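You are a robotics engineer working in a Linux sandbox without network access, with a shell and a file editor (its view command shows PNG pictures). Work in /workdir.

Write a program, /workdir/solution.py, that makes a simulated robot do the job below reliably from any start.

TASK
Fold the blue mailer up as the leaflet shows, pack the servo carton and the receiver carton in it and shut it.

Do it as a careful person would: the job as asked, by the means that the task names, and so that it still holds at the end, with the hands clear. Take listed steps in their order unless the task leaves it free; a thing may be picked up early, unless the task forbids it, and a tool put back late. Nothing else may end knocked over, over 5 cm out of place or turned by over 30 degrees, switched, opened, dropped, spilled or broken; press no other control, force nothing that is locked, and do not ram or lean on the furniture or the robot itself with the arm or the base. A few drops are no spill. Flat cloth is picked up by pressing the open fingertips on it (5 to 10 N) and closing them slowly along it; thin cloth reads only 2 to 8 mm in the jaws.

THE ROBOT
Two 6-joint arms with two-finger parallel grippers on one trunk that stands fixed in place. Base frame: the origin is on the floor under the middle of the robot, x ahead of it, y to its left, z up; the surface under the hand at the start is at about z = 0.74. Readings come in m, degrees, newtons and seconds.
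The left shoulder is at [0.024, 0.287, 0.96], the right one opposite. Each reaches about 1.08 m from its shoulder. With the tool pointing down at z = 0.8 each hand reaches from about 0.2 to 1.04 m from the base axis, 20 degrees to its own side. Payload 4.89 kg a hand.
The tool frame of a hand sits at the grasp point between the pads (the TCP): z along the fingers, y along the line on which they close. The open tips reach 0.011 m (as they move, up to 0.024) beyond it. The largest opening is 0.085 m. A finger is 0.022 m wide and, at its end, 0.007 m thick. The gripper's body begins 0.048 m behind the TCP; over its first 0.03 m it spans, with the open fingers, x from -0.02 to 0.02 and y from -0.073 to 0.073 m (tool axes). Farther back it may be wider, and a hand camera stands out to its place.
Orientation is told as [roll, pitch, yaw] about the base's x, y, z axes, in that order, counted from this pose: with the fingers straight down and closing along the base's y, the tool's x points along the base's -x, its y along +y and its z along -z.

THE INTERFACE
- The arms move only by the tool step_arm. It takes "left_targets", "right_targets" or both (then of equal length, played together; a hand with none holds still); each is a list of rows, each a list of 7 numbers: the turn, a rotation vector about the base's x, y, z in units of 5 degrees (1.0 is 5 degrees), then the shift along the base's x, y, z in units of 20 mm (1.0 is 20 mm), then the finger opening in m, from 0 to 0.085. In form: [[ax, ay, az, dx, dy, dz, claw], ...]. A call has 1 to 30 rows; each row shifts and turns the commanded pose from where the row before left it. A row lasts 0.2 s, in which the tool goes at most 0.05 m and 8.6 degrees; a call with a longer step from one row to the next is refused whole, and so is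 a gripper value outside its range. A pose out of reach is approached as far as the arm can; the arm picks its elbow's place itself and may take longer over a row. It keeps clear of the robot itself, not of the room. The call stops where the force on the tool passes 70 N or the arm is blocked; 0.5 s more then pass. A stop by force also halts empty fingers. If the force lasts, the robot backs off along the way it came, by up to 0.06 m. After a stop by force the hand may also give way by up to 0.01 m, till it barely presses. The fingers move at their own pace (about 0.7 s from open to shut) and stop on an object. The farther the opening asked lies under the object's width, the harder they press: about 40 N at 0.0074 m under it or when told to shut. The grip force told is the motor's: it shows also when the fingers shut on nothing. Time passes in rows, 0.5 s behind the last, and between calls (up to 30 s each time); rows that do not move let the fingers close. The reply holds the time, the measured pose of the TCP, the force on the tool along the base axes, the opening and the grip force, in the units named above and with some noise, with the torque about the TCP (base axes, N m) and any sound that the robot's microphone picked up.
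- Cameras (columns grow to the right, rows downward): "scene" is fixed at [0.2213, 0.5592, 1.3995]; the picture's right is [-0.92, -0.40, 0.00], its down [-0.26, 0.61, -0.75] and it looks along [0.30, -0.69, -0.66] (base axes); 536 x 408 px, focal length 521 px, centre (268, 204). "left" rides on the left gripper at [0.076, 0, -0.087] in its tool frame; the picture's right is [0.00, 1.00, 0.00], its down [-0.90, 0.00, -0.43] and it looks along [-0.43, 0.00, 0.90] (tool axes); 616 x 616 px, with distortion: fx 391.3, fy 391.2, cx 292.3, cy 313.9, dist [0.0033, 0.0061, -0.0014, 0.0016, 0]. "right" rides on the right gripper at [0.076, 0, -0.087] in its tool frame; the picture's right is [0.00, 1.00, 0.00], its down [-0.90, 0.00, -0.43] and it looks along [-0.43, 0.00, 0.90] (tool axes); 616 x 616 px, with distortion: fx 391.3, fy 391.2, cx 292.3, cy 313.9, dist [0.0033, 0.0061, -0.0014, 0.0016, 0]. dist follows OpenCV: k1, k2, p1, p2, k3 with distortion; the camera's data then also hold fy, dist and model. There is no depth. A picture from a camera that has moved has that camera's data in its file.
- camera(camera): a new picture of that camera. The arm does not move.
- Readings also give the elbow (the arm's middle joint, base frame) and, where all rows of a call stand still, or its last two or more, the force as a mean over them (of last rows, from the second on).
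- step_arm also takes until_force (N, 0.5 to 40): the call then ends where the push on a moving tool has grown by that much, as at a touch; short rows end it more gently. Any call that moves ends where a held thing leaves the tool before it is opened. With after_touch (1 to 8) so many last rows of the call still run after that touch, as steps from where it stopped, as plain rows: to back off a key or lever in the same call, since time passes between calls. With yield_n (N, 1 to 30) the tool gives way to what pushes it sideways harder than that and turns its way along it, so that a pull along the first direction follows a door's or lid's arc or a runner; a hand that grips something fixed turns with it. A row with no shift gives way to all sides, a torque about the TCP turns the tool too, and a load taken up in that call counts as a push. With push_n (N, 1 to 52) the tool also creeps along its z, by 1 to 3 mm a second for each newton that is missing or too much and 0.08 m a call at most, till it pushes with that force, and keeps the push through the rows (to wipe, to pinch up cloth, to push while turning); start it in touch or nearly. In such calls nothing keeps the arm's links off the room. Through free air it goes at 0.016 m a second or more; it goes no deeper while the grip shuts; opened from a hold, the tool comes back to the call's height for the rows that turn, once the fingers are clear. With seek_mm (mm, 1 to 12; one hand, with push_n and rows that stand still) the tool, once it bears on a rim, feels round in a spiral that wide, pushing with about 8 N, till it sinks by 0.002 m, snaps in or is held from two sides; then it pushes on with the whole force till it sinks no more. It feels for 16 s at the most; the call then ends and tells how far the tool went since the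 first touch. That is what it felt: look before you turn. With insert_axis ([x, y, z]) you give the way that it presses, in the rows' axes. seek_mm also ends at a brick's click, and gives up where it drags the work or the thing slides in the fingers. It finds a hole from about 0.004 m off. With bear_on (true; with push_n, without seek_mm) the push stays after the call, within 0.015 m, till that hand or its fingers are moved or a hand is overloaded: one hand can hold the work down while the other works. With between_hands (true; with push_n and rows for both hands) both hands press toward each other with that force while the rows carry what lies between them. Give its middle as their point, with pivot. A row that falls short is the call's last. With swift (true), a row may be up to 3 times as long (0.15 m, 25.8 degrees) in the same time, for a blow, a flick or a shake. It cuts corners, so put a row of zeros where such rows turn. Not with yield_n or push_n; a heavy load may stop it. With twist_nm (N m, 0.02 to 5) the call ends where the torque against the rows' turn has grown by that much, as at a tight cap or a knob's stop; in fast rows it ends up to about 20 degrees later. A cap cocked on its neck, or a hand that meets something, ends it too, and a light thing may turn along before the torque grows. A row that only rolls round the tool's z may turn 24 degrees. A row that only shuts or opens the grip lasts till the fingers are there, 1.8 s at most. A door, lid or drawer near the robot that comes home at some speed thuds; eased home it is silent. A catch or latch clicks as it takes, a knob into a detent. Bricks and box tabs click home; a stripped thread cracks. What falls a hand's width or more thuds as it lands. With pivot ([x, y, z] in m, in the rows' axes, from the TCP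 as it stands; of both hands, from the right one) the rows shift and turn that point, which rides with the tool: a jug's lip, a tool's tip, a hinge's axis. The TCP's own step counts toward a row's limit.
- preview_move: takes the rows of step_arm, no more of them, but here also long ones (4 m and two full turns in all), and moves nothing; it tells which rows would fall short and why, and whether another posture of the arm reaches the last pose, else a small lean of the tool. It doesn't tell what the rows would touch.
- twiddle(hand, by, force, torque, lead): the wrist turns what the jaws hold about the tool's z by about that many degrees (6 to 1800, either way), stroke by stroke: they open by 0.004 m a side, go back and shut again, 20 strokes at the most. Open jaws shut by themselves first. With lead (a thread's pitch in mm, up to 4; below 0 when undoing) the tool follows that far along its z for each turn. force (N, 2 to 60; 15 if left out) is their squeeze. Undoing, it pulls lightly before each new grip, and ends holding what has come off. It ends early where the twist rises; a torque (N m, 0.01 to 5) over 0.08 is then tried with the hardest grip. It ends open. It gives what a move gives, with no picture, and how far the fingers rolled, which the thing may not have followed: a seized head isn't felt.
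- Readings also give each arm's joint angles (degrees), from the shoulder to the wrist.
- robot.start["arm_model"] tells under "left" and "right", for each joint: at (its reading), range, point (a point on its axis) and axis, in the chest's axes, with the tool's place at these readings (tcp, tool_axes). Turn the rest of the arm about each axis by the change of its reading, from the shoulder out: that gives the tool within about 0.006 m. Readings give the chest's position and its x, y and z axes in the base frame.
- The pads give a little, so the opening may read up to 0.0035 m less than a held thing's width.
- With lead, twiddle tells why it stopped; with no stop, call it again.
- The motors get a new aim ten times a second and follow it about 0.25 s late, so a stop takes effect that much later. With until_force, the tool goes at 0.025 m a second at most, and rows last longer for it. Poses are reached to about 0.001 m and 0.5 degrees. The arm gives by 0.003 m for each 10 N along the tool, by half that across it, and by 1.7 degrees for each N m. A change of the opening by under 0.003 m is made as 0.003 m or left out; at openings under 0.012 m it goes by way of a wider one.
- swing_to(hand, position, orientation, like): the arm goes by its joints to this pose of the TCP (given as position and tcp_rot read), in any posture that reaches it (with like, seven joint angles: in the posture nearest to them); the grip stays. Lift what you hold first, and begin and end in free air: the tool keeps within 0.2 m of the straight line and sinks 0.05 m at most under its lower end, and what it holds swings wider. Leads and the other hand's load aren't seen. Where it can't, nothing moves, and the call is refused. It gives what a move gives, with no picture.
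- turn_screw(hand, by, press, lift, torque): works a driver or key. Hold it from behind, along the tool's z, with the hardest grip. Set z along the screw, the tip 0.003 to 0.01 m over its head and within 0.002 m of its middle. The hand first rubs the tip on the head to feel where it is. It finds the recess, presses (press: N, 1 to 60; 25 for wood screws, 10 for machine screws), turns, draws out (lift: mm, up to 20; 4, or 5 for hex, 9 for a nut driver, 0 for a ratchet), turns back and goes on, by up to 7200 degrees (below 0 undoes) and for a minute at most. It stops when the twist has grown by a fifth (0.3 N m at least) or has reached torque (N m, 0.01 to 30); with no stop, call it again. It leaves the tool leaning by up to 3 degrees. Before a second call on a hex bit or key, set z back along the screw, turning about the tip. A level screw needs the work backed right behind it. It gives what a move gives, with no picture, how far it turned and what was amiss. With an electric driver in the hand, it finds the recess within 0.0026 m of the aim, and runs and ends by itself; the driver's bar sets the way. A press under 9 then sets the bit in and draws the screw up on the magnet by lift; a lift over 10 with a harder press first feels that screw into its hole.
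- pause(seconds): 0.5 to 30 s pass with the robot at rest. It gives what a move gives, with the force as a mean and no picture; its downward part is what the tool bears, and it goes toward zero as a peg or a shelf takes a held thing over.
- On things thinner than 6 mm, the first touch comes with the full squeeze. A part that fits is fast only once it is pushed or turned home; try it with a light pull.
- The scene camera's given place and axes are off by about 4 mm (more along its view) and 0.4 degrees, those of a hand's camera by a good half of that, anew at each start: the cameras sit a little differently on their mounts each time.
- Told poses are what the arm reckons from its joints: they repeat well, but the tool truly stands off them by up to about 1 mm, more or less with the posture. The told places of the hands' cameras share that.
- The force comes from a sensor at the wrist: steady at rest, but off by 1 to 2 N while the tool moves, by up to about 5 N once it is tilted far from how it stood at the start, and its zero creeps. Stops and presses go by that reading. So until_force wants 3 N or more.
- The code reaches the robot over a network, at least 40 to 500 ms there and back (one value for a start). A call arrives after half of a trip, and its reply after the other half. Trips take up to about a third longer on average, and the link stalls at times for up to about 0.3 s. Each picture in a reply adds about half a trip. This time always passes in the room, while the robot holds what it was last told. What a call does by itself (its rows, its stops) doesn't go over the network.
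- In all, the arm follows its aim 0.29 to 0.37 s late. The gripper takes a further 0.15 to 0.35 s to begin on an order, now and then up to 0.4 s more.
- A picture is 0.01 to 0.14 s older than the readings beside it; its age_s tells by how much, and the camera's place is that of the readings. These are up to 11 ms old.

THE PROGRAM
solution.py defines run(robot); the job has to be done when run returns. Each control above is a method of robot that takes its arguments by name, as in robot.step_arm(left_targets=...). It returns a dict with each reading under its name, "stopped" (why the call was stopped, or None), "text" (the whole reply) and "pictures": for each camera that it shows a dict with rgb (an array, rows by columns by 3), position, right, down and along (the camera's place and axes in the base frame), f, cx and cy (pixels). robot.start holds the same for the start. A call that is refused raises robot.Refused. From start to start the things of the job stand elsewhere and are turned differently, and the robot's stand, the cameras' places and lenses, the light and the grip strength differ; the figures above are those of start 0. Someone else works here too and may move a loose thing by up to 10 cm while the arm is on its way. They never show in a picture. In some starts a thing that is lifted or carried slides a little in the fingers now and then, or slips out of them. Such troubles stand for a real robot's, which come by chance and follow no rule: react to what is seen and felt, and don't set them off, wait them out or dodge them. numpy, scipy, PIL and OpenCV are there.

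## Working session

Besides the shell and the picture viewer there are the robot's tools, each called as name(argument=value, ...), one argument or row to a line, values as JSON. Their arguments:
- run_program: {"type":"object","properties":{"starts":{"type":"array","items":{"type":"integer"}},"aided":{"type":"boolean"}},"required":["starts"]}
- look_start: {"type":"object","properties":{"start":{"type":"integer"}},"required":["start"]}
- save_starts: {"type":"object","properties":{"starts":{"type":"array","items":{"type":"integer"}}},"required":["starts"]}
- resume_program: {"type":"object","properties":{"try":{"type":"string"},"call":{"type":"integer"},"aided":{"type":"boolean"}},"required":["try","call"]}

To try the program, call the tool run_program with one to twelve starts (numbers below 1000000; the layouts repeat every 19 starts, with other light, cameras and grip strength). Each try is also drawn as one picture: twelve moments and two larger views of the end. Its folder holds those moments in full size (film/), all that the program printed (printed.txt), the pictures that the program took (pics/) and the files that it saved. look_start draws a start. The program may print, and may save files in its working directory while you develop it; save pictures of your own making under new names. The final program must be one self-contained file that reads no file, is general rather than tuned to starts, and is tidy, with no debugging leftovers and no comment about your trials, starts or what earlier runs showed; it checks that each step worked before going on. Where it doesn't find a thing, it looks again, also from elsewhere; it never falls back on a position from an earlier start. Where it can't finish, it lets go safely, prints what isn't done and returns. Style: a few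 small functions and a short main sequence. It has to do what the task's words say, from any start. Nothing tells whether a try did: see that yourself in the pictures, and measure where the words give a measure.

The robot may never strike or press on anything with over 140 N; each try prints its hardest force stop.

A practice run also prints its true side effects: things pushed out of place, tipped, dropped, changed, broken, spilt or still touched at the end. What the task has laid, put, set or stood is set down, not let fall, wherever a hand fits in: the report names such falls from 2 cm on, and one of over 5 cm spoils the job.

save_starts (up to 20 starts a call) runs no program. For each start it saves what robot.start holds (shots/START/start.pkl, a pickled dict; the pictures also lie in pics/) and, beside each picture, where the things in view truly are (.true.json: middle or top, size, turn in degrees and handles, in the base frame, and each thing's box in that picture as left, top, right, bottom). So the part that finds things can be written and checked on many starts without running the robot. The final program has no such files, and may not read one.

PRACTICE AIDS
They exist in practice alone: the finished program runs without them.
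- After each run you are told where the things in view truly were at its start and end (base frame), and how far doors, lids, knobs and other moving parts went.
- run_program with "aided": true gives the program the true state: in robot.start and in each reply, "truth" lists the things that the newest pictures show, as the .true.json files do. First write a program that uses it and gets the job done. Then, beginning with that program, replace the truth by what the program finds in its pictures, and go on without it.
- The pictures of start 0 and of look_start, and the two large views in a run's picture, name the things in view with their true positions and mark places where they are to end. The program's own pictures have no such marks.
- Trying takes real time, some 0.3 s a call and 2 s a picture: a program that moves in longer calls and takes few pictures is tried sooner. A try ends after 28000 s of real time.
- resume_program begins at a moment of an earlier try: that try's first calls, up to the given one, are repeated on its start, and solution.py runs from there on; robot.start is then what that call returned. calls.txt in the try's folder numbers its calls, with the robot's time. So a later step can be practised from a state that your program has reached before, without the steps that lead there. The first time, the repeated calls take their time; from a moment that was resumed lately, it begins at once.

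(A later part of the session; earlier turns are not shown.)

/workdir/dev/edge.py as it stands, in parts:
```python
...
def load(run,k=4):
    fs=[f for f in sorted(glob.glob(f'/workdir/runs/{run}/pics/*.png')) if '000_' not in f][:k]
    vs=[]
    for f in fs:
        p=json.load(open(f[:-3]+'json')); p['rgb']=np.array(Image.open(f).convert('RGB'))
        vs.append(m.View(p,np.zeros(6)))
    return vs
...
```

```bash
cd /workdir; sed -n 800,1170p solution.py
```

```text
        centre = start + (goal - start) * t
        cell.mailer.update(x=centre[0], y=centre[1], yaw=yaw * (1 - t))
        cell.mailer["y"] -= max(0, np.hstack(mailer_solids(cell.mailer))[..., 1].max() + 25 - cell.far_edge)
        swing = turn(Z, -yaw * t)
        path.append((middle(cell.mailer) + swing @ (place - start), swing @ axes, 0))
    cell.follow(hand, path, speed=15)
    cell.work_on(cell.mailer)
    check_wall_held(cell, hand)


def tip_base(cell, hand):
    """Starts the back crease by tipping the base up while the back wall is held down."""
    holder = OTHER[hand]
    s = SIDE[holder]
    look(cell, [holder])
    hold_down(cell, holder, 55 * s, 95, leaning(vec(0.8 * s, 0.6, 0), 45, vec(-0.8 * s, -0.6, 0)))
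    tip, axes = cell.tip(hand)

    def tipped(angle):
        lean = turn(-X, max(0, angle - 60))
        crease = vec(0, 56.5 - 113 * cos(angle), 1.5 + 113 * sin(angle))
        return cell.pose(crease + lean @ (tip - vec(0, -56.5, 1.5)), lean @ axes)

    cell.follow(hand, [tipped(a) for a in span(0, 88)], speed=12)
    cell.pause(5)
    cell.follow(hand, [tipped(a) for a in span(88, 50)], speed=12)
    cell.go(holder, [cell.tip(holder)[0] + vec(20 * s, 15, 25), vec(300 * s, 120, 150)])
    withdraw(cell, [holder])
    cell.follow(hand, [tipped(a) for a in span(50, 0)], speed=12)
    cell.mailer["back"] = 42


def release_front_wall(cell, hand):
    tip, axes = cell.tip(hand)
    crease = vec(0, -56.5, 1.5)
    cell.follow(hand, [cell.pose(crease + turn(X, a) @ (tip - crease), turn(X, a) @ axes) for a in span(0, 30)])
    cell.jaws(hand, OPEN)
    cell.shift(hand, 60 * Z)


def start_creases(cell):
    """Brings the blank square before the robot, with both long walls half way up."""
    hand = grab_front_wall(cell)
    if cell.mailer.get("back", 0) < 25:
        drag(cell, hand, work_place(cell, 360))
        tip_base(cell, hand)
    drag(cell, hand, work_place(cell, 285))
    release_front_wall(cell, hand)


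def hold_side_flap(cell):
    hold_down(cell, "left", -140, -20, leaning(-X, 45))
    look_while_held(cell, "right")


def crease_back_wall(cell, over=163):
    """Swings the back wall over by the lid's end, then bends it on close to its crease."""
    def at(angle, radius, drop=0):
        return vec(-15, 67.5, 1.5 - drop) + turn(X, angle) @ vec(0, radius, -1.5)

    def by_end(angle):
        inset = np.interp(angle, (40, 90, 165), (32, 23, 18))
        return at(angle, 228, inset) if angle < 90 else at(angle, 228 - inset)

    hold_side_flap(cell)
    first = cell.mailer["back"] - 12
    hand = "right"
    cell.go(hand, [vec(150, -50, 300), vec(150, 260, 260), by_end(first) + vec(0, 15, 50), by_end(first)],
            upright(), 0)
    cell.go(hand, [by_end(a) for a in span(first, 135, 2.5)], speed=12)
    cell.go(hand, [at(135, 50)] + [at(a, 50) for a in span(135, over, 2.5)], speed=15)
    cell.pause(6)
    cell.go(hand, [at(a, 50) for a in span(over, 135)] + [by_end(a) for a in span(135, 78)], speed=15)
    cell.shift(hand, 70 * Z)
    cell.mailer.update({side + " back ear": -28 for side in SIDE})


def crease_front_wall(cell, over=161):
    def at(angle):
        along = turn(-X, angle) @ vec(0, -(62.5 if angle < 90 else 50), -1.5)
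        return vec(-25, -67.5, 1.5) + along - 14 * Z * (angle < 90)

    hold_side_flap(cell)
    first = cell.mailer["front"] - 13
    hand = "right"
    cell.go(hand, [vec(150, -100, 250), vec(-25, -130, 130), at(first)], upright(), 0)
    cell.go(hand, [at(a) for a in span(first, over, 2.5)], speed=12)
    cell.pause(6)
    cell.go(hand, [at(a) for a in span(over, 75)], speed=12)
    cell.shift(hand, 80 * Z)
    cell.mailer.update({side + " front ear": -24 for side in SIDE})


def raise_walls(cell):
    look(cell)
    fold(cell, lambda: start_creases(cell), {"front": 50, "back": 42, "yaw": 0, "y": work_place(cell, 285)[1]}, 20)
    fold(cell, lambda: crease_back_wall(cell), {"back": 91})
    fold(cell, lambda: crease_front_wall(cell), {"front": 90})
    cell.mailer["front"] = 87


# ---------------------------------------------------------------- ears and side walls

def hold_base(cell, hand):
    s = SIDE[hand]
    hold_down(cell, hand, 30 * s, -7, leaning(s * X, 20, s * X))
    look_while_held(cell, OTHER[hand])


def fold_ear(cell, hand, end, over=155):
    """Sweeps an ear in over the base; `end` is 1 for the back wall's and -1 for the front wall's."""
    s = SIDE[hand]

    def at(angle, height):
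        along, face = vec(s * cos(angle), -end * sin(angle), 0), vec(-s * sin(angle), -end * cos(angle), 0)
        skew = end * np.interp(angle, (0, 155), (10, -20) if end > 0 else (-9, 0))
        axes = pointing(-vec(s * sin(50), np.tan(np.radians(skew)), cos(50)), -Y)
        return cell.pose(vec(95 * s, 56.5 * end, height) + 34 * along - face * (1.5 + tip_bulge(axes, face)), axes)

    inward = [at(a, np.interp(a, (70, 155), (26, 18))) for a in span(-55, over, 8)]
    place, axes, _ = inward[0]
    cell.follow(hand, [(place + cell.axes @ d, axes, 0)
                       for d in (vec(90 * s, 10 + 20 * end, 100), vec(15 * s, 10 + 20 * end, 0), 0 * Z)])
    cell.follow(hand, inward, speed=12)
    cell.pause(5)
    cell.follow(hand, [at(a, np.interp(a, (100, 155), (14, 18))) for a in span(over, 65, 8)], speed=12)
    cell.shift(hand, vec(50 * s, 0, 60))


def fold_ears(cell):
    def both_ears(hand):
        hold_base(cell, OTHER[hand])
        fold_ear(cell, hand, 1)
        fold_ear(cell, hand, -1)

    for hand in SIDE:
        fold(cell, lambda: both_ears(hand), {hand + " front ear": 88, hand + " back ear": 88}, 20)


def pry_side(cell, hand):
    """Lifts the side flap off the table, far enough for a finger to get under it."""
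    out = SIDE[hand] * X
    axes = leaning(out, 3)
    cell.go(hand, [190 * out + 120 * Z], axes, OPEN)
    for force, tighten, top in ((7, 8, 25), (5, 12, 36)):
        start = meet_edge(cell, hand, 228 * out, out, axes, force)
        cell.go(hand, pry_path(start, out, 129.8, span(0, top, 2.5), tighten), speed=12)
        cell.pause(2)
        down = span(top, 12, 6)
        cell.go(hand, [tip + out * 0.6 * (top - a)
                       for tip, a in zip(pry_path(start, out, 129.8, down, tighten), down)], speed=12)


def astride(cell, hand, x, z, opening=60, lean=0):
    """A pose across a side wall that leans out by `lean`: the inner pad at x, the tips at z."""
    s = SIDE[hand]
    hinge, swing = vec(98.2 * s, 0, 1.5), turn(s * Y, lean)
    return cell.pose(hinge + swing @ (vec(s * (x + opening / 2), -3, z) - hinge), swing @ upright(), opening)


def raise_side(cell, hand):
    """Swings the side flap up with the back of the inner finger and bends it over the ears."""
    def raised(angle):
        radius, drop = np.interp(angle, (7, 30), (129, 121)), np.interp(angle, (7, 30, 60), (14, 15, 20))
        return 110.7 + radius * cos(angle) + 1.5 * sin(angle), max(3, 1.5 + radius * sin(angle) - drop)

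    under = [(257, 30), (252, 3), (244.5, 3)]
    over = [raised(a) for a in span(7, 90)] + [(97.5, 100), (82.5, 96), (70, 87), (60, 76), (56, 66)]
    for path, speed in ((under, 30), (over, 12)):
        cell.follow(hand, [astride(cell, hand, x, z) for x, z in path], speed)


def catch_side(cell, hand):
    """Takes a side flap that has sprung half way back between the fingers and rights it."""
    lean = max(0, 90 - cell.mailer[hand + " side"])
    cell.follow(hand, [astride(cell, hand, 56, 130, lean=lean)] * 2)
    cell.follow(hand, [astride(cell, hand, 56, 50, lean=a) for a in span(lean, 0)], speed=10)


def roll_side(cell, hand):
    """Pinches the inner wall down against the ears and sets its tabs in their slots."""
    def pinch(*steps):
        for step in steps:
            cell.follow(hand, [astride(cell, hand, *step)] * 2, speed=8)

    clicks = cell.clicks
    pinch((56, 50, 54), (62, 34, 44), (70, 20, 32))
    for squeeze in (6, 0, 0):
        pinch((75, 13, 26), (83, 14, 18), *[(95 - squeeze / 2, 18, squeeze)] * 2)
        if cell.opening(hand) < 10.5:
            break
    if not 7.5 < cell.opening(hand) < 12:
        raise Trouble("the side flap has not gone down inside")
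    for _ in range(4):
        if cell.clicks == clicks and cell.force(hand)[2] < 25:
            cell.shift(hand, -4 * Z, speed=4)
    cell.jaws(hand, 30)


def press_side_home(cell, hand):
    """Presses on a side wall's top, so that its tabs go right through their slots."""
    top = vec(93.5 * SIDE[hand], 0, 67)
    cell.go(hand, [top + 22 * Z] * 2, upright(), speed=20)
    cell.go(hand, [top + 8 * Z] * 5, opening=0)
    zero = cell.force(hand)
    cell.go(hand, [top - 5 * Z] * 2, speed=4)
    if not press(cell, hand, -Z, 52, zero, 3.3, 6, steps=5):
        raise Trouble("the side wall does not bear the press")
    cell.pause(1)
    cell.shift(hand, 40 * Z, speed=10)


def lock_side(cell, hand):
    hold_base(cell, OTHER[hand])
    if cell.mailer.get(hand + " side", 0) < 28:
        pry_side(cell, hand)
        raise_side(cell, hand)
    else:
        catch_side(cell, hand)
    roll_side(cell, hand)
    press_side_home(cell, hand)


def lock_sides(cell):
    """A side wall is locked when it stands by itself and its tabs were heard to click."""
    for hand in SIDE:
        clicks = cell.clicks
        attempt(cell, lambda: lock_side(cell, hand),
                lambda: looks_like(cell, {hand + " side": 90}, 12) and cell.clicks > clicks)
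        cell.mailer[hand + " side"] = 90


# ---------------------------------------------------------------- the lid

def hold_side_wall(cell, hand):
    axes = leaning(-Y, 30)
    spot = vec(95 * SIDE[hand], -15, 42)
    cell.follow(hand, [cell.pose(spot - axes[:, 2] * back, axes, 40, 0) for back in (110, 0, 0)])
    cell.jaws(hand, 0)
    cell.shift(hand, -3 * Z)
    look_while_held(cell, OTHER[hand])


def release_side_wall(cell, hand):
    cell.jaws(hand, 40)
    cell.shift(hand, -100 * cell.tip(hand)[1][:, 2])


def fold_tuck(cell, hand, over=82):
    """Takes the tuck flap by a corner and bends it forward."""
    s, first = SIDE[hand], cell.mailer.get("tuck", 0)

    def at(angle, opening=0, back=0):
        sway, bend = np.interp(angle - first, (0, 60), (0, 10)), turn(X, angle)
        crease = vec(0, 56.5 + 109.8 * sin(sway), 64.3 + 109.8 * cos(sway))
        axes = leaning(s * X, 45, s * X)
        return cell.pose(crease + bend @ (vec(50 * s, 0, 22) - axes[:, 2] * back), bend @ axes, opening, 0)

    cell.follow(hand, [at(first, 60, 90), at(first, 60), at(first, 60)])
    cell.jaws(hand, 0)
    cell.follow(hand, [at(a) for a in span(first, over, 6)])
    cell.pause(6)
    cell.follow(hand, [at(a) for a in span(over, 52, 6)])
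    cell.jaws(hand, 40)
    cell.follow(hand, [at(52, 40, 90)])


def fold_wing(cell, hand, over=170):
    s = SIDE[hand]

    def at(angle):
        along, face = vec(s * cos(angle), -sin(angle), 0), vec(-s * sin(angle), -cos(angle), 0)
        skew = np.interp(angle, (0, 170), (10, -25))
        axes = pointing(-vec(s * sin(65), np.tan(np.radians(skew)), cos(65)), -Y)
        return cell.pose(vec(87 * s, 56.5, 120) + 42 * along - face * (1.5 + tip_bulge(axes, face)), axes)

    place, axes, _ = at(-25)
    cell.follow(hand, [(place + cell.axes @ d, axes, 0) for d in (vec(100 * s, -40, 80), vec(50 * s, 0, 0), 0 * Z)])
    cell.follow(hand, [at(a) for a in span(-25, over, 8)], speed=12)
    cell.pause(5)
    cell.follow(hand, [at(a) for a in span(over, 70, 8)], speed=12)
    cell.shift(hand, 70 * s * X)


def fold_lid_flaps(cell):
    def with_box_held(action, hand):
        hold_side_wall(cell, OTHER[hand])
        action(cell, hand)
        release_side_wall(cell, OTHER[hand])

    fold(cell, lambda: with_box_held(fold_tuck, "right"), {"tuck": 52}, 20)
    for hand in SIDE:
        fold(cell, lambda: with_box_held(fold_wing, hand), {hand + " wing": 93})


def back_up(cell, hand):
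    """Stands the fingertips behind the back wall, so that the box cannot slide away."""
    s = SIDE[hand]
    axes = leaning(vec(s, 1, 0), 55, vec(-s, -1, 0))
    spot = vec(0, 54.5 + tip_bulge(axes, -Y), 30)
    cell.go(hand, [vec(200 * s, 0, 230), vec(160 * s, 130, 130), spot + vec(20 * s, 30, 10)], axes, 0)
    cell.go(hand, [spot] * 2, speed=8)


def close_lid(cell, hand):
    """Steers the tuck flap in behind the front wall with one finger while the other lowers the lid."""
    hinge = vec(0, 56.5, 64.3)

    def rear_finger(tip, tilt, opening=60):
        return cell.pose(tip - turn(X, tilt) @ Y * opening / 2, leaning(-Y, tilt, SIDE[hand] * X), opening)

    def on_tuck(lid, tuck, radius):
        depth = radius * sin(tuck) + 2.5
        tilt = max(0, lid - np.degrees(np.arccos(depth / 60)))
        clear = 1.5 + 7 * max(0, sin(90 + tilt - lid - tuck))
        front = hinge + turn(X, lid) @ (109.8 * Z + turn(X, tuck) @ vec(0, clear, radius))
        return front + 60 * turn(X, tilt) @ Y, tilt

    keys = np.array([(0, 38, 36), (0, 55, 36), (5, 75, 38), (10, 92, 41), (25, 100, 42),
                     (40, 108, 41), (52, 115, 39), (60, 117, 37), (68, 113, 33), (74, 108, 24)], float)
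    keys[:, 0] = np.maximum(keys[:, 0], min(cell.mailer.get("lid", 0), 48))
    place, axes, opening = rear_finger(*on_tuck(*keys[0]))
    cell.follow(hand, [(place + cell.axes @ d, axes, opening) for d in (vec(0, -50, 80), 30 * Z, 0 * Z)])
    zero = cell.force(hand)
    cell.follow(hand, [rear_finger(*on_tuck(*(a + (b - a) * t))) for a, b in zip(keys, keys[1:])
                       for t in span(0, 1, 0.25)[1:]], speed=12)
    tip, tilt = on_tuck(*keys[-1])
    cell.follow(hand, [rear_finger(hinge + turn(X, np.interp(t, (0, 1, 2), (0, 6, 20.5))) @ (tip - hinge),
                                   tilt * max(0, 1 - t), min(OPEN, 60 + 25 * t))
                       for t in span(0, 2, 0.2) for _ in range(2)])
    press(cell, hand, -Z, 14, zero, 3.3, 2.5, steps=5)
    cell.pause(5)
    cell.shift(hand, 40 * Z, speed=5)


def shut(cell):
    def close():
        back_up(cell, "left")
        close_lid(cell, "right")
        cell.shift("left", vec(-30, 30, 20))

    fold(cell, close, {"lid": 90, "tuck": 90}, 7)


# ---------------------------------------------------------------- the job

STEPS = {"finding the blank and the cartons": take_stock,
         "making room": clear_bench,
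         "raising the front and back wall": raise_walls,
         "folding the ears in": fold_ears,
         "locking the side walls": lock_sides,
         "packing the cartons": pack_cartons,
         "folding the lid's flaps": fold_lid_flaps,
         "shutting the lid": shut}


def run(robot):
    cell, to_do = Cell(robot), list(STEPS)
    try:
        for name, step in STEPS.items():
            step(cell)
            to_do.remove(name)
        print("The mailer is folded, packed and shut.")
    except (Trouble, robot.Refused) as trouble:
        print(f"Stopped: {trouble}. Not done: {'; '.join(to_do)}.")
        with suppress(Trouble, robot.Refused):
            if cell.mailer:
                let_go(cell)
```

View /workdir/dev/m1.png

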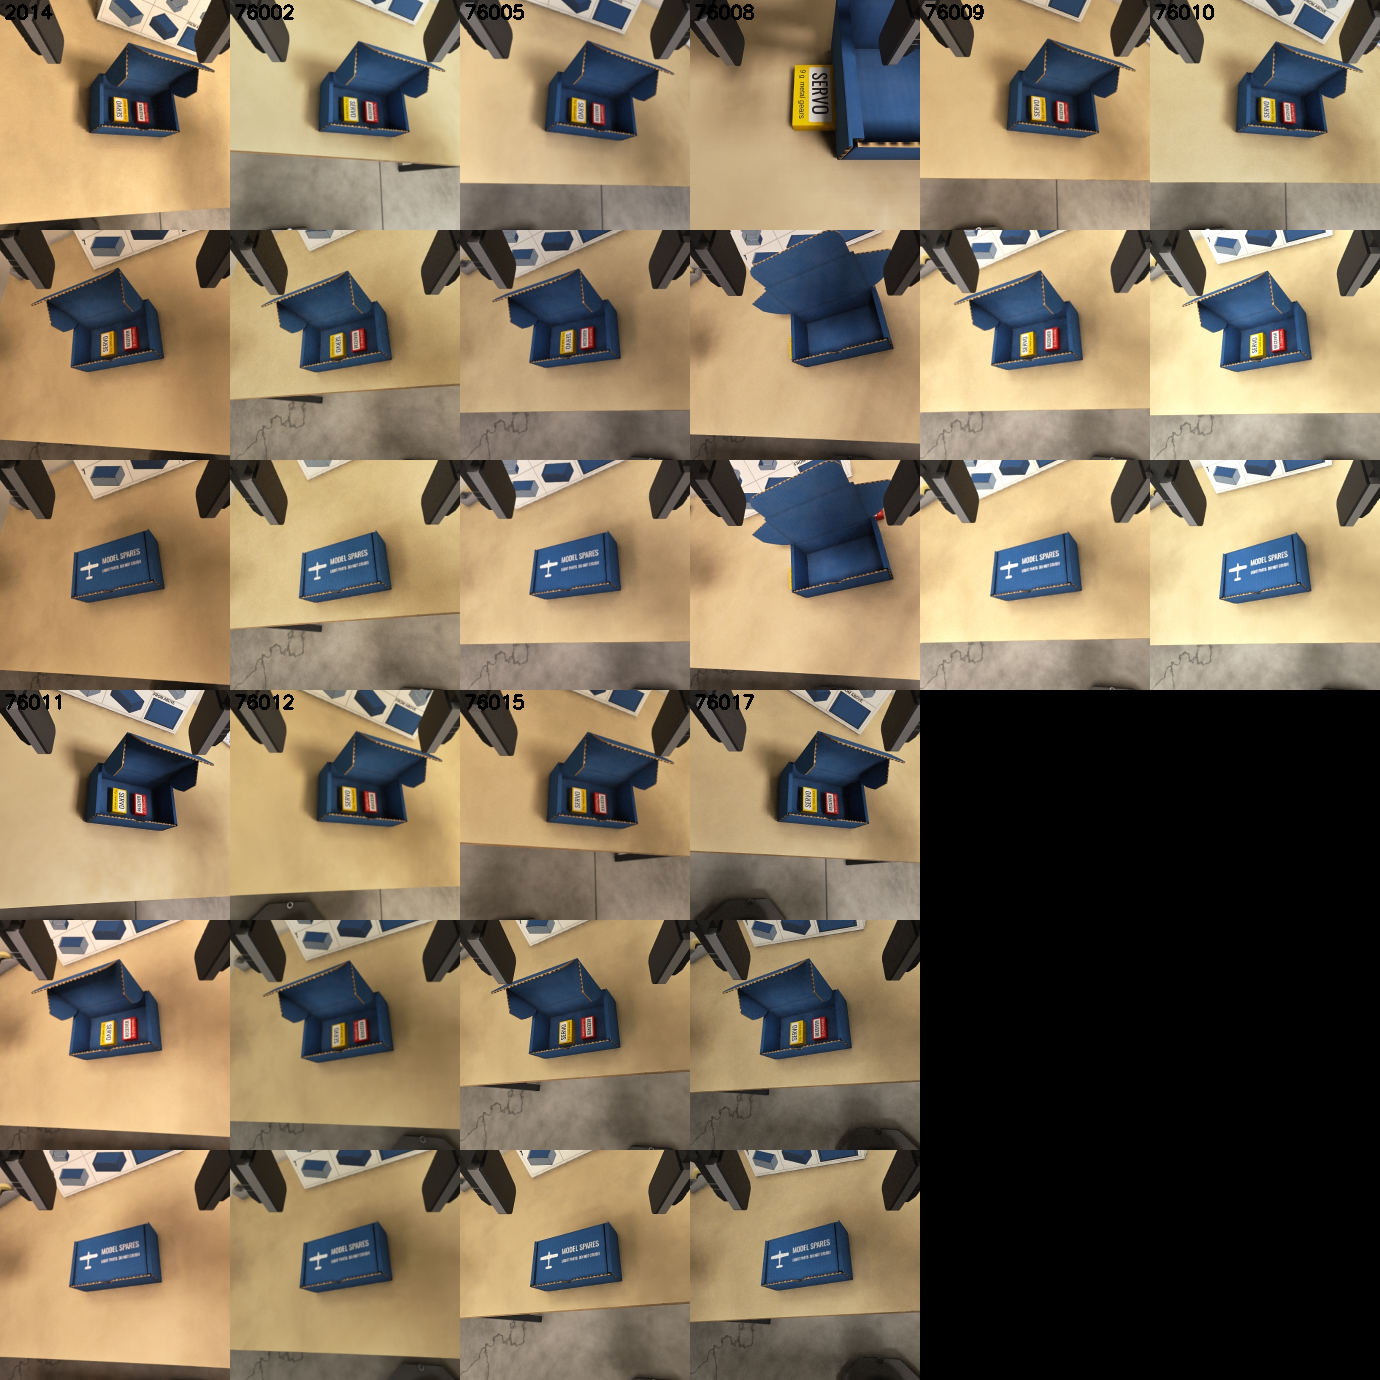

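View /workdir/runs/065_start76008/film.png

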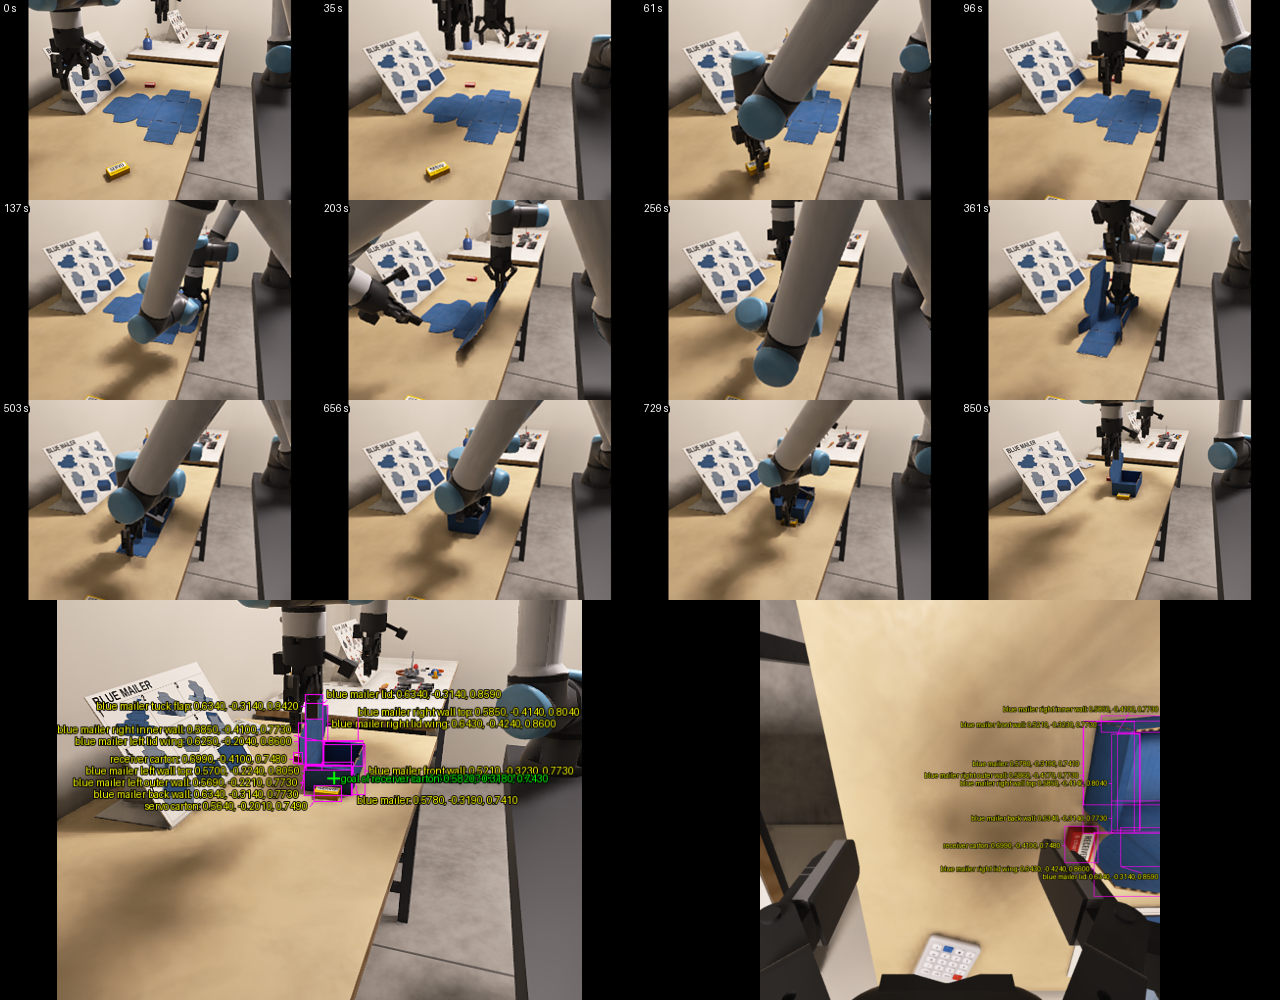

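```bash
cd /workdir/runs/065_start76008; wc -l calls.txt; awk 'NR>0' calls.txt | tail -130 | cut -c1-220; ls pics | tail -50; cat ../../dev/retr.py
```

```text
389 calls.txt
260 598.5 s camera
261 600.6 s step_arm
262 602.3 s step_arm
263 604.3 s step_arm
264 605.6 s step_arm
265 606.8 s step_arm
266 608.1 s step_arm
267 611.0 s step_arm
268 613.6 s pause
269 615.2 s step_arm
270 616.5 s step_arm
271 617.9 s step_arm
272 619.0 s step_arm
273 620.4 s step_arm
274 621.5 s step_arm
275 622.6 s step_arm
276 626.6 s step_arm
277 629.2 s pause
278 631.7 s step_arm
279 633.7 s step_arm
280 640.4 s step_arm
281 641.4 s step_arm
282 642.7 s step_arm
283 644.1 s step_arm
284 645.4 s step_arm
285 646.5 s step_arm
286 648.5 s step_arm
287 649.8 s step_arm
288 651.0 s step_arm
289 652.1 s step_arm
290 653.2 s step_arm
291 655.8 s step_arm
292 657.6 s step_arm
293 659.3 s step_arm
294 661.0 s step_arm
295 662.2 s step_arm
296 663.3 s step_arm
297 664.5 s step_arm
298 665.6 s step_arm
299 667.3 s pause
300 669.0 s step_arm
301 673.2 s step_arm
302 675.3 s step_arm
303 675.4 s camera
304 675.6 s camera
305 679.5 s step_arm
306 681.8 s step_arm
307 681.9 s camera
308 684.2 s step_arm
309 684.3 s camera
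310 686.1 s step_arm
311 688.0 s step_arm
312 690.0 s step_arm
313 691.3 s step_arm
314 697.0 s step_arm
315 699.3 s step_arm
316 700.5 s step_arm
317 702.8 s step_arm
318 702.9 s camera
319 703.0 s camera
320 705.1 s step_arm
321 707.5 s step_arm
322 707.6 s camera
323 709.9 s step_arm
324 710.0 s camera
325 711.7 s step_arm
326 713.6 s step_arm
327 719.6 s step_arm
328 720.9 s step_arm
329 726.9 s step_arm
330 729.0 s step_arm
331 730.3 s step_arm
332 732.5 s step_arm
333 735.0 s step_arm
334 737.4 s step_arm
335 737.6 s camera
336 737.7 s camera
337 740.0 s step_arm
338 742.8 s step_arm
339 742.9 s camera
340 745.2 s step_arm
341 745.3 s camera
342 747.1 s step_arm
343 749.0 s step_arm
344 755.0 s step_arm
345 756.3 s step_arm
346 762.5 s step_arm
347 764.7 s step_arm
348 766.2 s step_arm
349 768.4 s step_arm
350 771.1 s step_arm
351 773.4 s step_arm
352 773.5 s camera
353 773.6 s camera
354 775.7 s step_arm
355 778.6 s step_arm
356 778.7 s camera
357 781.1 s step_arm
358 781.2 s camera
359 783.5 s step_arm
360 785.5 s step_arm
361 791.5 s step_arm
362 792.8 s step_arm
363 799.0 s step_arm
364 801.1 s step_arm
365 802.6 s step_arm
366 804.8 s step_arm
367 807.3 s step_arm
368 809.7 s step_arm
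369 809.8 s camera
370 809.9 s camera
371 812.2 s step_arm
372 815.2 s step_arm
373 815.2 s camera
374 817.6 s step_arm
375 817.7 s camera
376 819.4 s step_arm
377 821.4 s step_arm
378 827.3 s step_arm
379 828.6 s step_arm
380 834.8 s step_arm
381 837.5 s step_arm
382 838.8 s step_arm
383 841.0 s step_arm
384 843.5 s step_arm
385 845.9 s step_arm
386 845.9 s camera
387 846.1 s camera
388 848.4 s step_arm
389 849.9 s step_arm
297_left.json
297_left.png
298_right.json
298_right.png
307_right.json
307_right.png
352_left.json
352_left.png
353_right.json
353_right.png
356_left.json
356_left.png
358_left.json
358_left.png
368_left.json
368_left.png
369_right.json
369_right.png
372_left.json
372_left.png
374_left.json
374_left.png
386_left.json
386_left.png
387_right.json
387_right.png
390_left.json
390_left.png
392_left.json
392_left.png
404_left.json
404_left.png
405_right.json
405_right.png
408_left.json
408_left.png
410_left.json
410_left.png
422_left.json
422_left.png
423_right.json
423_right.png
426_left.json
426_left.png
428_left.json
428_left.png
439_left.json
439_left.png
440_right.json
440_right.png
import glob,cv2,numpy as np,json,sys
rows=[]
for run,t0,t1 in (('064_start76000',760,800),('064_start76001',45,78),('064_start76003',690,725),('064_start76013',85,135)):
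    d='/workdir/runs/'+run
    cams=[float(l.split()[1]) for l in open(d+'/calls.txt') if l.strip().endswith('camera')]
    fs=[f for f in sorted(glob.glob(d+'/pics/*.png')) if '/000_' not in f]
    sel=[(t,f) for t,f in zip(cams,fs) if t0<=t<=t1][:7]; ims=[]
    for t,f in sel:
        im=cv2.resize(cv2.imread(f),(200,200),interpolation=cv2.INTER_AREA); p=json.load(open(f[:-3]+'json'))['position']
        cv2.putText(im,f'{t:.0f}s {p[0]*1000:.0f},{p[1]*1000:.0f},{p[2]*1000:.0f}',(2,14),0,0.45,(0,0,0),1); ims.append(im)
    rows.append(np.hstack(ims+[np.zeros((200,200,3),np.uint8)]*(7-len(ims))))
cv2.imwrite('m1.png',np.vstack(rows))
```

```bash
cd /workdir/dev; cat > retr2.py <<'E'
import glob,cv2,numpy as np,json,sys
run,t0,t1=sys.argv[1],float(sys.argv[2]),float(sys.argv[3])
d='/workdir/runs/'+run
cams=[float(l.split()[1]) for l in open(d+'/calls.txt') if l.strip().endswith('camera')]
fs=[f for f in sorted(glob.glob(d+'/pics/*.png')) if '/000_' not in f]
sel=[(t,f) for t,f in zip(cams,fs) if t0<=t<=t1][:12]; ims=[]
for t,f in sel:
    im=cv2.resize(cv2.imread(f),(340,340),interpolation=cv2.INTER_AREA); p=json.load(open(f[:-3]+'json'))['position']
    cv2.putText(im,f'{t:.0f}s {p[0]*1000:.0f},{p[1]*1000:.0f},{p[2]*1000:.0f}',(2,14),0,0.5,(0,0,255),1); ims.append(im)
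while len(ims)%4: ims.append(np.zeros((340,340,3),np.uint8))
cv2.imwrite('m1.png',np.vstack([np.hstack(ims[i:i+4]) for i in range(0,len(ims),4)]))
E
python retr2.py 065_start76008 670 750; cat exp.py; cat harness.py; cat rep.py
```

```text
import pickle,harness,main as M
from main import *
def setup(run,frame,held,hand):
    def f(cell):
        cell.__dict__.update(pickle.load(open(f'/workdir/runs/{run}/state_{frame}.pkl','rb')))
        cell.aim=pickle.load(open(f'/workdir/runs/{run}/state_{held}.pkl','rb'))['aim']
        cell.pause(0.5); cell.aim[hand]=cell.measured(hand,OPEN)
    return f
"""dev wrapper: logs, saves views with truth, optionally steers by truth"""
import sys,pickle,traceback,builtins,time,json
import numpy as np
import main as M
np.set_printoptions(suppress=True,precision=1)
def log(*a):
    with open('log.txt','a') as f: builtins.print(*a,file=f)
NAMES={'front wall':'front','back wall':'back','lid':'lid','tuck flap':'tuck'}
for s in ('left','right'):
    for k,v in {'front ear':'front ear','back ear':'back ear','outer wall':'side','wall top':'top','inner wall':'inner','lid wing':'wing'}.items(): NAMES[s+' '+k]=s+' '+v
short=lambda n:(n[0].upper()+''.join(w[0] for w in n.split()[1:]) if ' ' in n else n)
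fm=lambda v:'('+','.join(f'{x:.1f}' for x in v)+')'
class H:
    truth={}; cartons={}; fresh=set(); n=0; steer=False; verbose=(); views=[]; cell=None; t=0; tilt=0
def note(r):
    H.t=r.get('time_s',H.t); t=r.get('truth') or []
    if isinstance(t,dict): t=t['things']
    for x in t:
        n=x['name']
        if n=='blue mailer':
            H.truth.update(x=-x['centre'][1]*1000,y=x['centre'][0]*1000,yaw=M.wrap(x['yaw']+90)); H.tilt=x['tilt']; H.fresh|={'x','y','yaw'}
        elif n[12:] in NAMES: H.truth[NAMES[n[12:]]]=x['now']; H.fresh.add(NAMES[n[12:]])
        elif n in M.CARTONS: H.cartons[n]=(-x['centre'][1]*1000,x['centre'][0]*1000,x['centre'][2]*1000-740,M.wrap(2*x['yaw'])/2,x['tilt'])
    P={'front wall':(0,-56.5),'back wall':(0,56.5),'left outer wall':(-98.2,0),'right outer wall':(98.2,0)}
    a=[];b=[]
    for x in t:
        n=x['name'][12:]
        if x['name']=='blue mailer': a.append((0,0)); b.append((-x['centre'][1]*1000,x['centre'][0]*1000))
        if n in P: a.append(P[n]); b.append((-x['pivot'][1]*1000,x['pivot'][0]*1000))
        if n.endswith('wall top') and abs(H.truth.get(n.split()[0]+' side',9))<2: a.append((161.3*M.SIDE[n.split()[0]],0)); b.append((-x['pivot'][1]*1000,x['pivot'][0]*1000))
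    if len(a)>=4 and H.tilt<1:
        a=np.array(a)@[1,1j]; b=np.array(b)@[1,1j]; q=np.sum((b-b.mean())*np.conj(a-a.mean())); q/=abs(q); c=b.mean()-q*a.mean()
        H.truth.update(x=c.real,y=c.imag,yaw=np.degrees(np.angle(q)))
def state(m,only=None): return ' '.join(f'{short(k)}={v:.0f}' for k,v in m.items() if k not in('x','y','yaw') and abs(v)>1.4 and (only is None or k in only))
class Proxy:
    def __init__(s,robot): s.r=robot; s.start=robot.start; s.Refused=robot.Refused; note(robot.start)
    def __getattr__(s,name):
        def call(**kw):
            if name!='camera': H.fresh=set()
            r=getattr(s.r,name)(**kw); H.n+=1; note(r)
            extra=[l[:200] for l in r['text'].split('\n') if not l.startswith(('time_s','left_','right_','chest')) and not any(k in l for k in ('joints allow','changed by as much','stops so far','hardest press'))]
            fr=[f.name for f in traceback.extract_stack() if f.filename.endswith('main.py') and f.name not in('send','move','follow','go','shift','jaws','run','attempt','pinch','<lambda>','<listcomp>')]
            if name!='camera' and extra: log(f'   #{H.n}','>'.join(fr[-2:]),extra)
            if name!='camera':
                other=[l[:260] for l in r['text'].split('\n') if not l.startswith(('time_s','left_','right_','chest','stops so')) and 'joints allow' not in l]
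                if other:
                    with open('texts.txt','a') as f: builtins.print(H.n,fr[-1:],other,file=f)
            if name=='camera':
                p=dict(r['pictures'][kw['camera']]); p['rgb']=M.cv2.imencode('.png',np.asarray(p['rgb'],np.uint8))[1]
                H.views.append(dict(hand=kw['camera'],n=H.n,who='>'.join(fr),truth=dict(H.truth),fresh=set(H.fresh),cartons=dict(H.cartons),pic=p))
            elif any(v in fr for v in H.verbose) and fr[-1] not in ('look','withdraw'):
                c=H.cell; old=c.reading; c.reading=r; out=''
                for h in M.SIDE:
                    if h+'_targets' in kw or name=='pause':
                        p,R,_=c.measured(h,0); out+=f" {h[0]}{fm(c.axes.T@(p+R[:,2]*M.tip_length(c.opening(h))-c.origin))} F{fm(c.force(h))} o{c.opening(h):.1f} g{r[h+'_finger_force']:.0f}"
                    elif np.linalg.norm(c.force(h))>2: out+=f" [{h[0]} F{fm(c.force(h))}]"
                c.reading=old; log(f' #{H.n} {fr[-1]}{out}',state(H.truth,H.fresh))
            return r
        return call
def patch():
    look0=M.look; fit0=M.fit; agree0=M.agreement; mc0=M.measure_carton
    def agreement(views,solids):
        H.agree=agree0(views,solids); return 1 if H.steer and len(solids)>1 else H.agree
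    M.agreement=agreement
    def look(cell,hands=M.SIDE,expected=None,**kw):
        t0=time.process_time(); views=look0(cell,hands,expected,**kw); m=cell.mailer; T=H.truth
        who=[f.name for f in traceback.extract_stack() if f.filename.endswith(('main.py','solution.py')) and f.name not in('worked','looks_like','attempt','fold','look_while_held','<lambda>')][-1]
        if 'x' in T: err=f"err({m['x']-T['x']:.1f},{m['y']-T['y']:.1f},{M.wrap(m['yaw']-T['yaw']):.1f}) "+' '.join(f"{short(k)}{m[k]-T.get(k,0):+.0f}" for k in m if k not in('x','y','yaw') and (k in (expected or ()) or k in('front','back')))+' | '+state(T,[*(expected or ()),'front','back'])
        else: err=state(m)
        log(f"#{H.n} t{H.t:.0f} look[{''.join(h[0] for h in hands)}] {who} ({m['x']:.0f},{m['y']:.0f},{m['yaw']:.0f}) a{H.agree:.2f} cpu{time.process_time()-t0:.0f}",err)
        if H.steer: cell.mailer.update(T); cell.work_on(cell.mailer)
        save(cell); return views
    M.look=look
    def measure_carton(view,name):
        t0=time.process_time(); c=mc0(view,name); T=H.cartons.get(name)
        if c is None: log(f'#{H.n} {name} not measured',T)
        elif T: log(f"#{H.n} {name} {c['size']} a{H.agree:.2f} cpu{time.process_time()-t0:.0f} err({c['x']-T[0]:.1f},{c['y']-T[1]:.1f},{M.wrap(2*(c['yaw']-T[3]))/2:.0f}) true{fm(T)}")
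        else: log(f"#{H.n} {name} {c['size']} a{H.agree:.2f} ({c['x']:.0f},{c['y']:.0f},{c['yaw']:.0f})")
        return c
    M.measure_carton=measure_carton
    view0=M.Cell.view
    def view(c,h):
        p,R,_=c.measured(h,0); d=p-c.aim[h][0]; da=np.linalg.norm(M.turn_between(R,c.aim[h][1]))
        if np.linalg.norm(d)>1.5 or da>0.7: log(f' ~#{H.n} {h} aim off',fm(d),f'{da:.1f}')
        return view0(c,h)
    M.Cell.view=view
    init0=M.Cell.__init__
    def init(s,r): init0(s,r); H.cell=s
    M.Cell.__init__=init
    tinit=M.Trouble.__init__
    def trouble(s,*a): log(f'!! #{H.n} Trouble',*a,'in',traceback.extract_stack()[-2].name); tinit(s,*a)
    M.Trouble.__init__=trouble
def save(cell):
    pickle.dump({k:v for k,v in cell.__dict__.items() if k not in('robot','reading')},open(f'state_{H.n+H.n0}.pkl','wb'))
def run(robot,steer=False,verbose=(),steps=None,resume=None):
    H.steer=steer; H.verbose=verbose; H.n0=0; patch(); robot=Proxy(robot); t0=time.time()
    try:
        if steps is None: M.run(robot)
        else:
            cell=M.Cell(robot)
            if steps=='all': steps=[f.__name__ for f in M.STEPS.values()]
            if resume:
                cell.__dict__.update(pickle.load(open(resume,'rb'))); H.n=int(resume.split('_')[-1][:-4])
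            for s in steps:
                (getattr(M,s) if isinstance(s,str) else s)(cell); save(cell)
                log(f'== #{H.n} t{H.t:.0f} real{time.time()-t0:.0f} done',s if isinstance(s,str) else '')
                if s=='shut': log('END',state(H.truth))
                if s=='take_stock': log('edges',cell.near_edge,cell.far_edge,fm(cell.mailer.values()),*map(fm,cell.cartons.values()),*map(fm,cell.mount_error.values()))
    except Exception as e: log('EXC',repr(e)[:200],[(f.name,f.lineno) for f in traceback.extract_tb(e.__traceback__)][1:])
    pickle.dump(H.views,open('views.pkl','wb'))
"""replays pictures of an unaided run"""
from edge import *
import main as M
from main import *
np.set_printoptions(suppress=True,precision=2,linewidth=200)
class Replay(M.Cell):
    def __init__(s,run):
        s.fs=[f for f in sorted(glob.glob(f'/workdir/runs/{run}/pics/*.png')) if '/000_' not in f]; s.i=0
        s.mount_error={h:np.zeros(6) for h in SIDE}; s.origin,s.axes=np.zeros(3),np.eye(3); s.aim={h:(np.zeros(3),np.eye(3),85) for h in SIDE}
    def move(s,*a,**k): pass
    def seek(s,n): s.i=[int(f.split('/')[-1][:3]) for f in s.fs].index(n)
    def view(s,h):
        f=s.fs[s.i]; s.i+=1; assert h in f,(h,f)
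        p=json.load(open(f[:-3]+'json')); p['rgb']=np.array(Image.open(f).convert('RGB')); return View(p,s.mount_error[h])
def contrasts(views,m,ear,angles=range(30,130,2)):
    out=[]
    for angle in angles:
        outer, inner = mailer_solids({**m, ear: angle})[list(PANELS).index(ear)]
        corners = (outer + inner) / 2
        edge = np.vstack([np.linspace(corners[2], corners[3], 12), np.linspace(corners[3], corners[4], 12)[:6]])
        lines = np.array([edge + k * (inner[0] - outer[0]) for k in (-1.7, 0, 1.7)])
        w = np.array([view.sample(view.warmth, lines).mean(1) for view in views])
        out.append(w[:, 1] - w[:, ::2].max(1))
    return np.array(out)
def show(m): return ' '.join(f'{k}={v:.1f}' for k,v in m.items())
if __name__=='__main__':
    c=Replay('063_start57001'); take_stock(c); print(c.mount_error)
    c.mailer={'x':0,'y':560,'yaw':0,'front':50,'back':42}
    for n,exp,upd in ((176,{'front':50,'back':42},{}),(199,{'back':91},{s+' back ear':-28 for s in SIDE}),(220,{'front':90},{s+' front ear':-24 for s in SIDE}),*[(n,{'left front ear':88,'left back ear':88},{}) for n in (245,271,296,321)]):
        c.mailer.update(upd,**({'front':87} if n==245 else {})); c.seek(n); v=look(c,expected=exp); print(n,show(c.mailer),agreement(v,mailer_solids(c.mailer)))
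        for e in exp:
            if 'ear' in e: C=contrasts(v,c.mailer,e); print('   ',e,C.max(0),30+2*C.argmax(0),C.mean(1).max().round(2))
```

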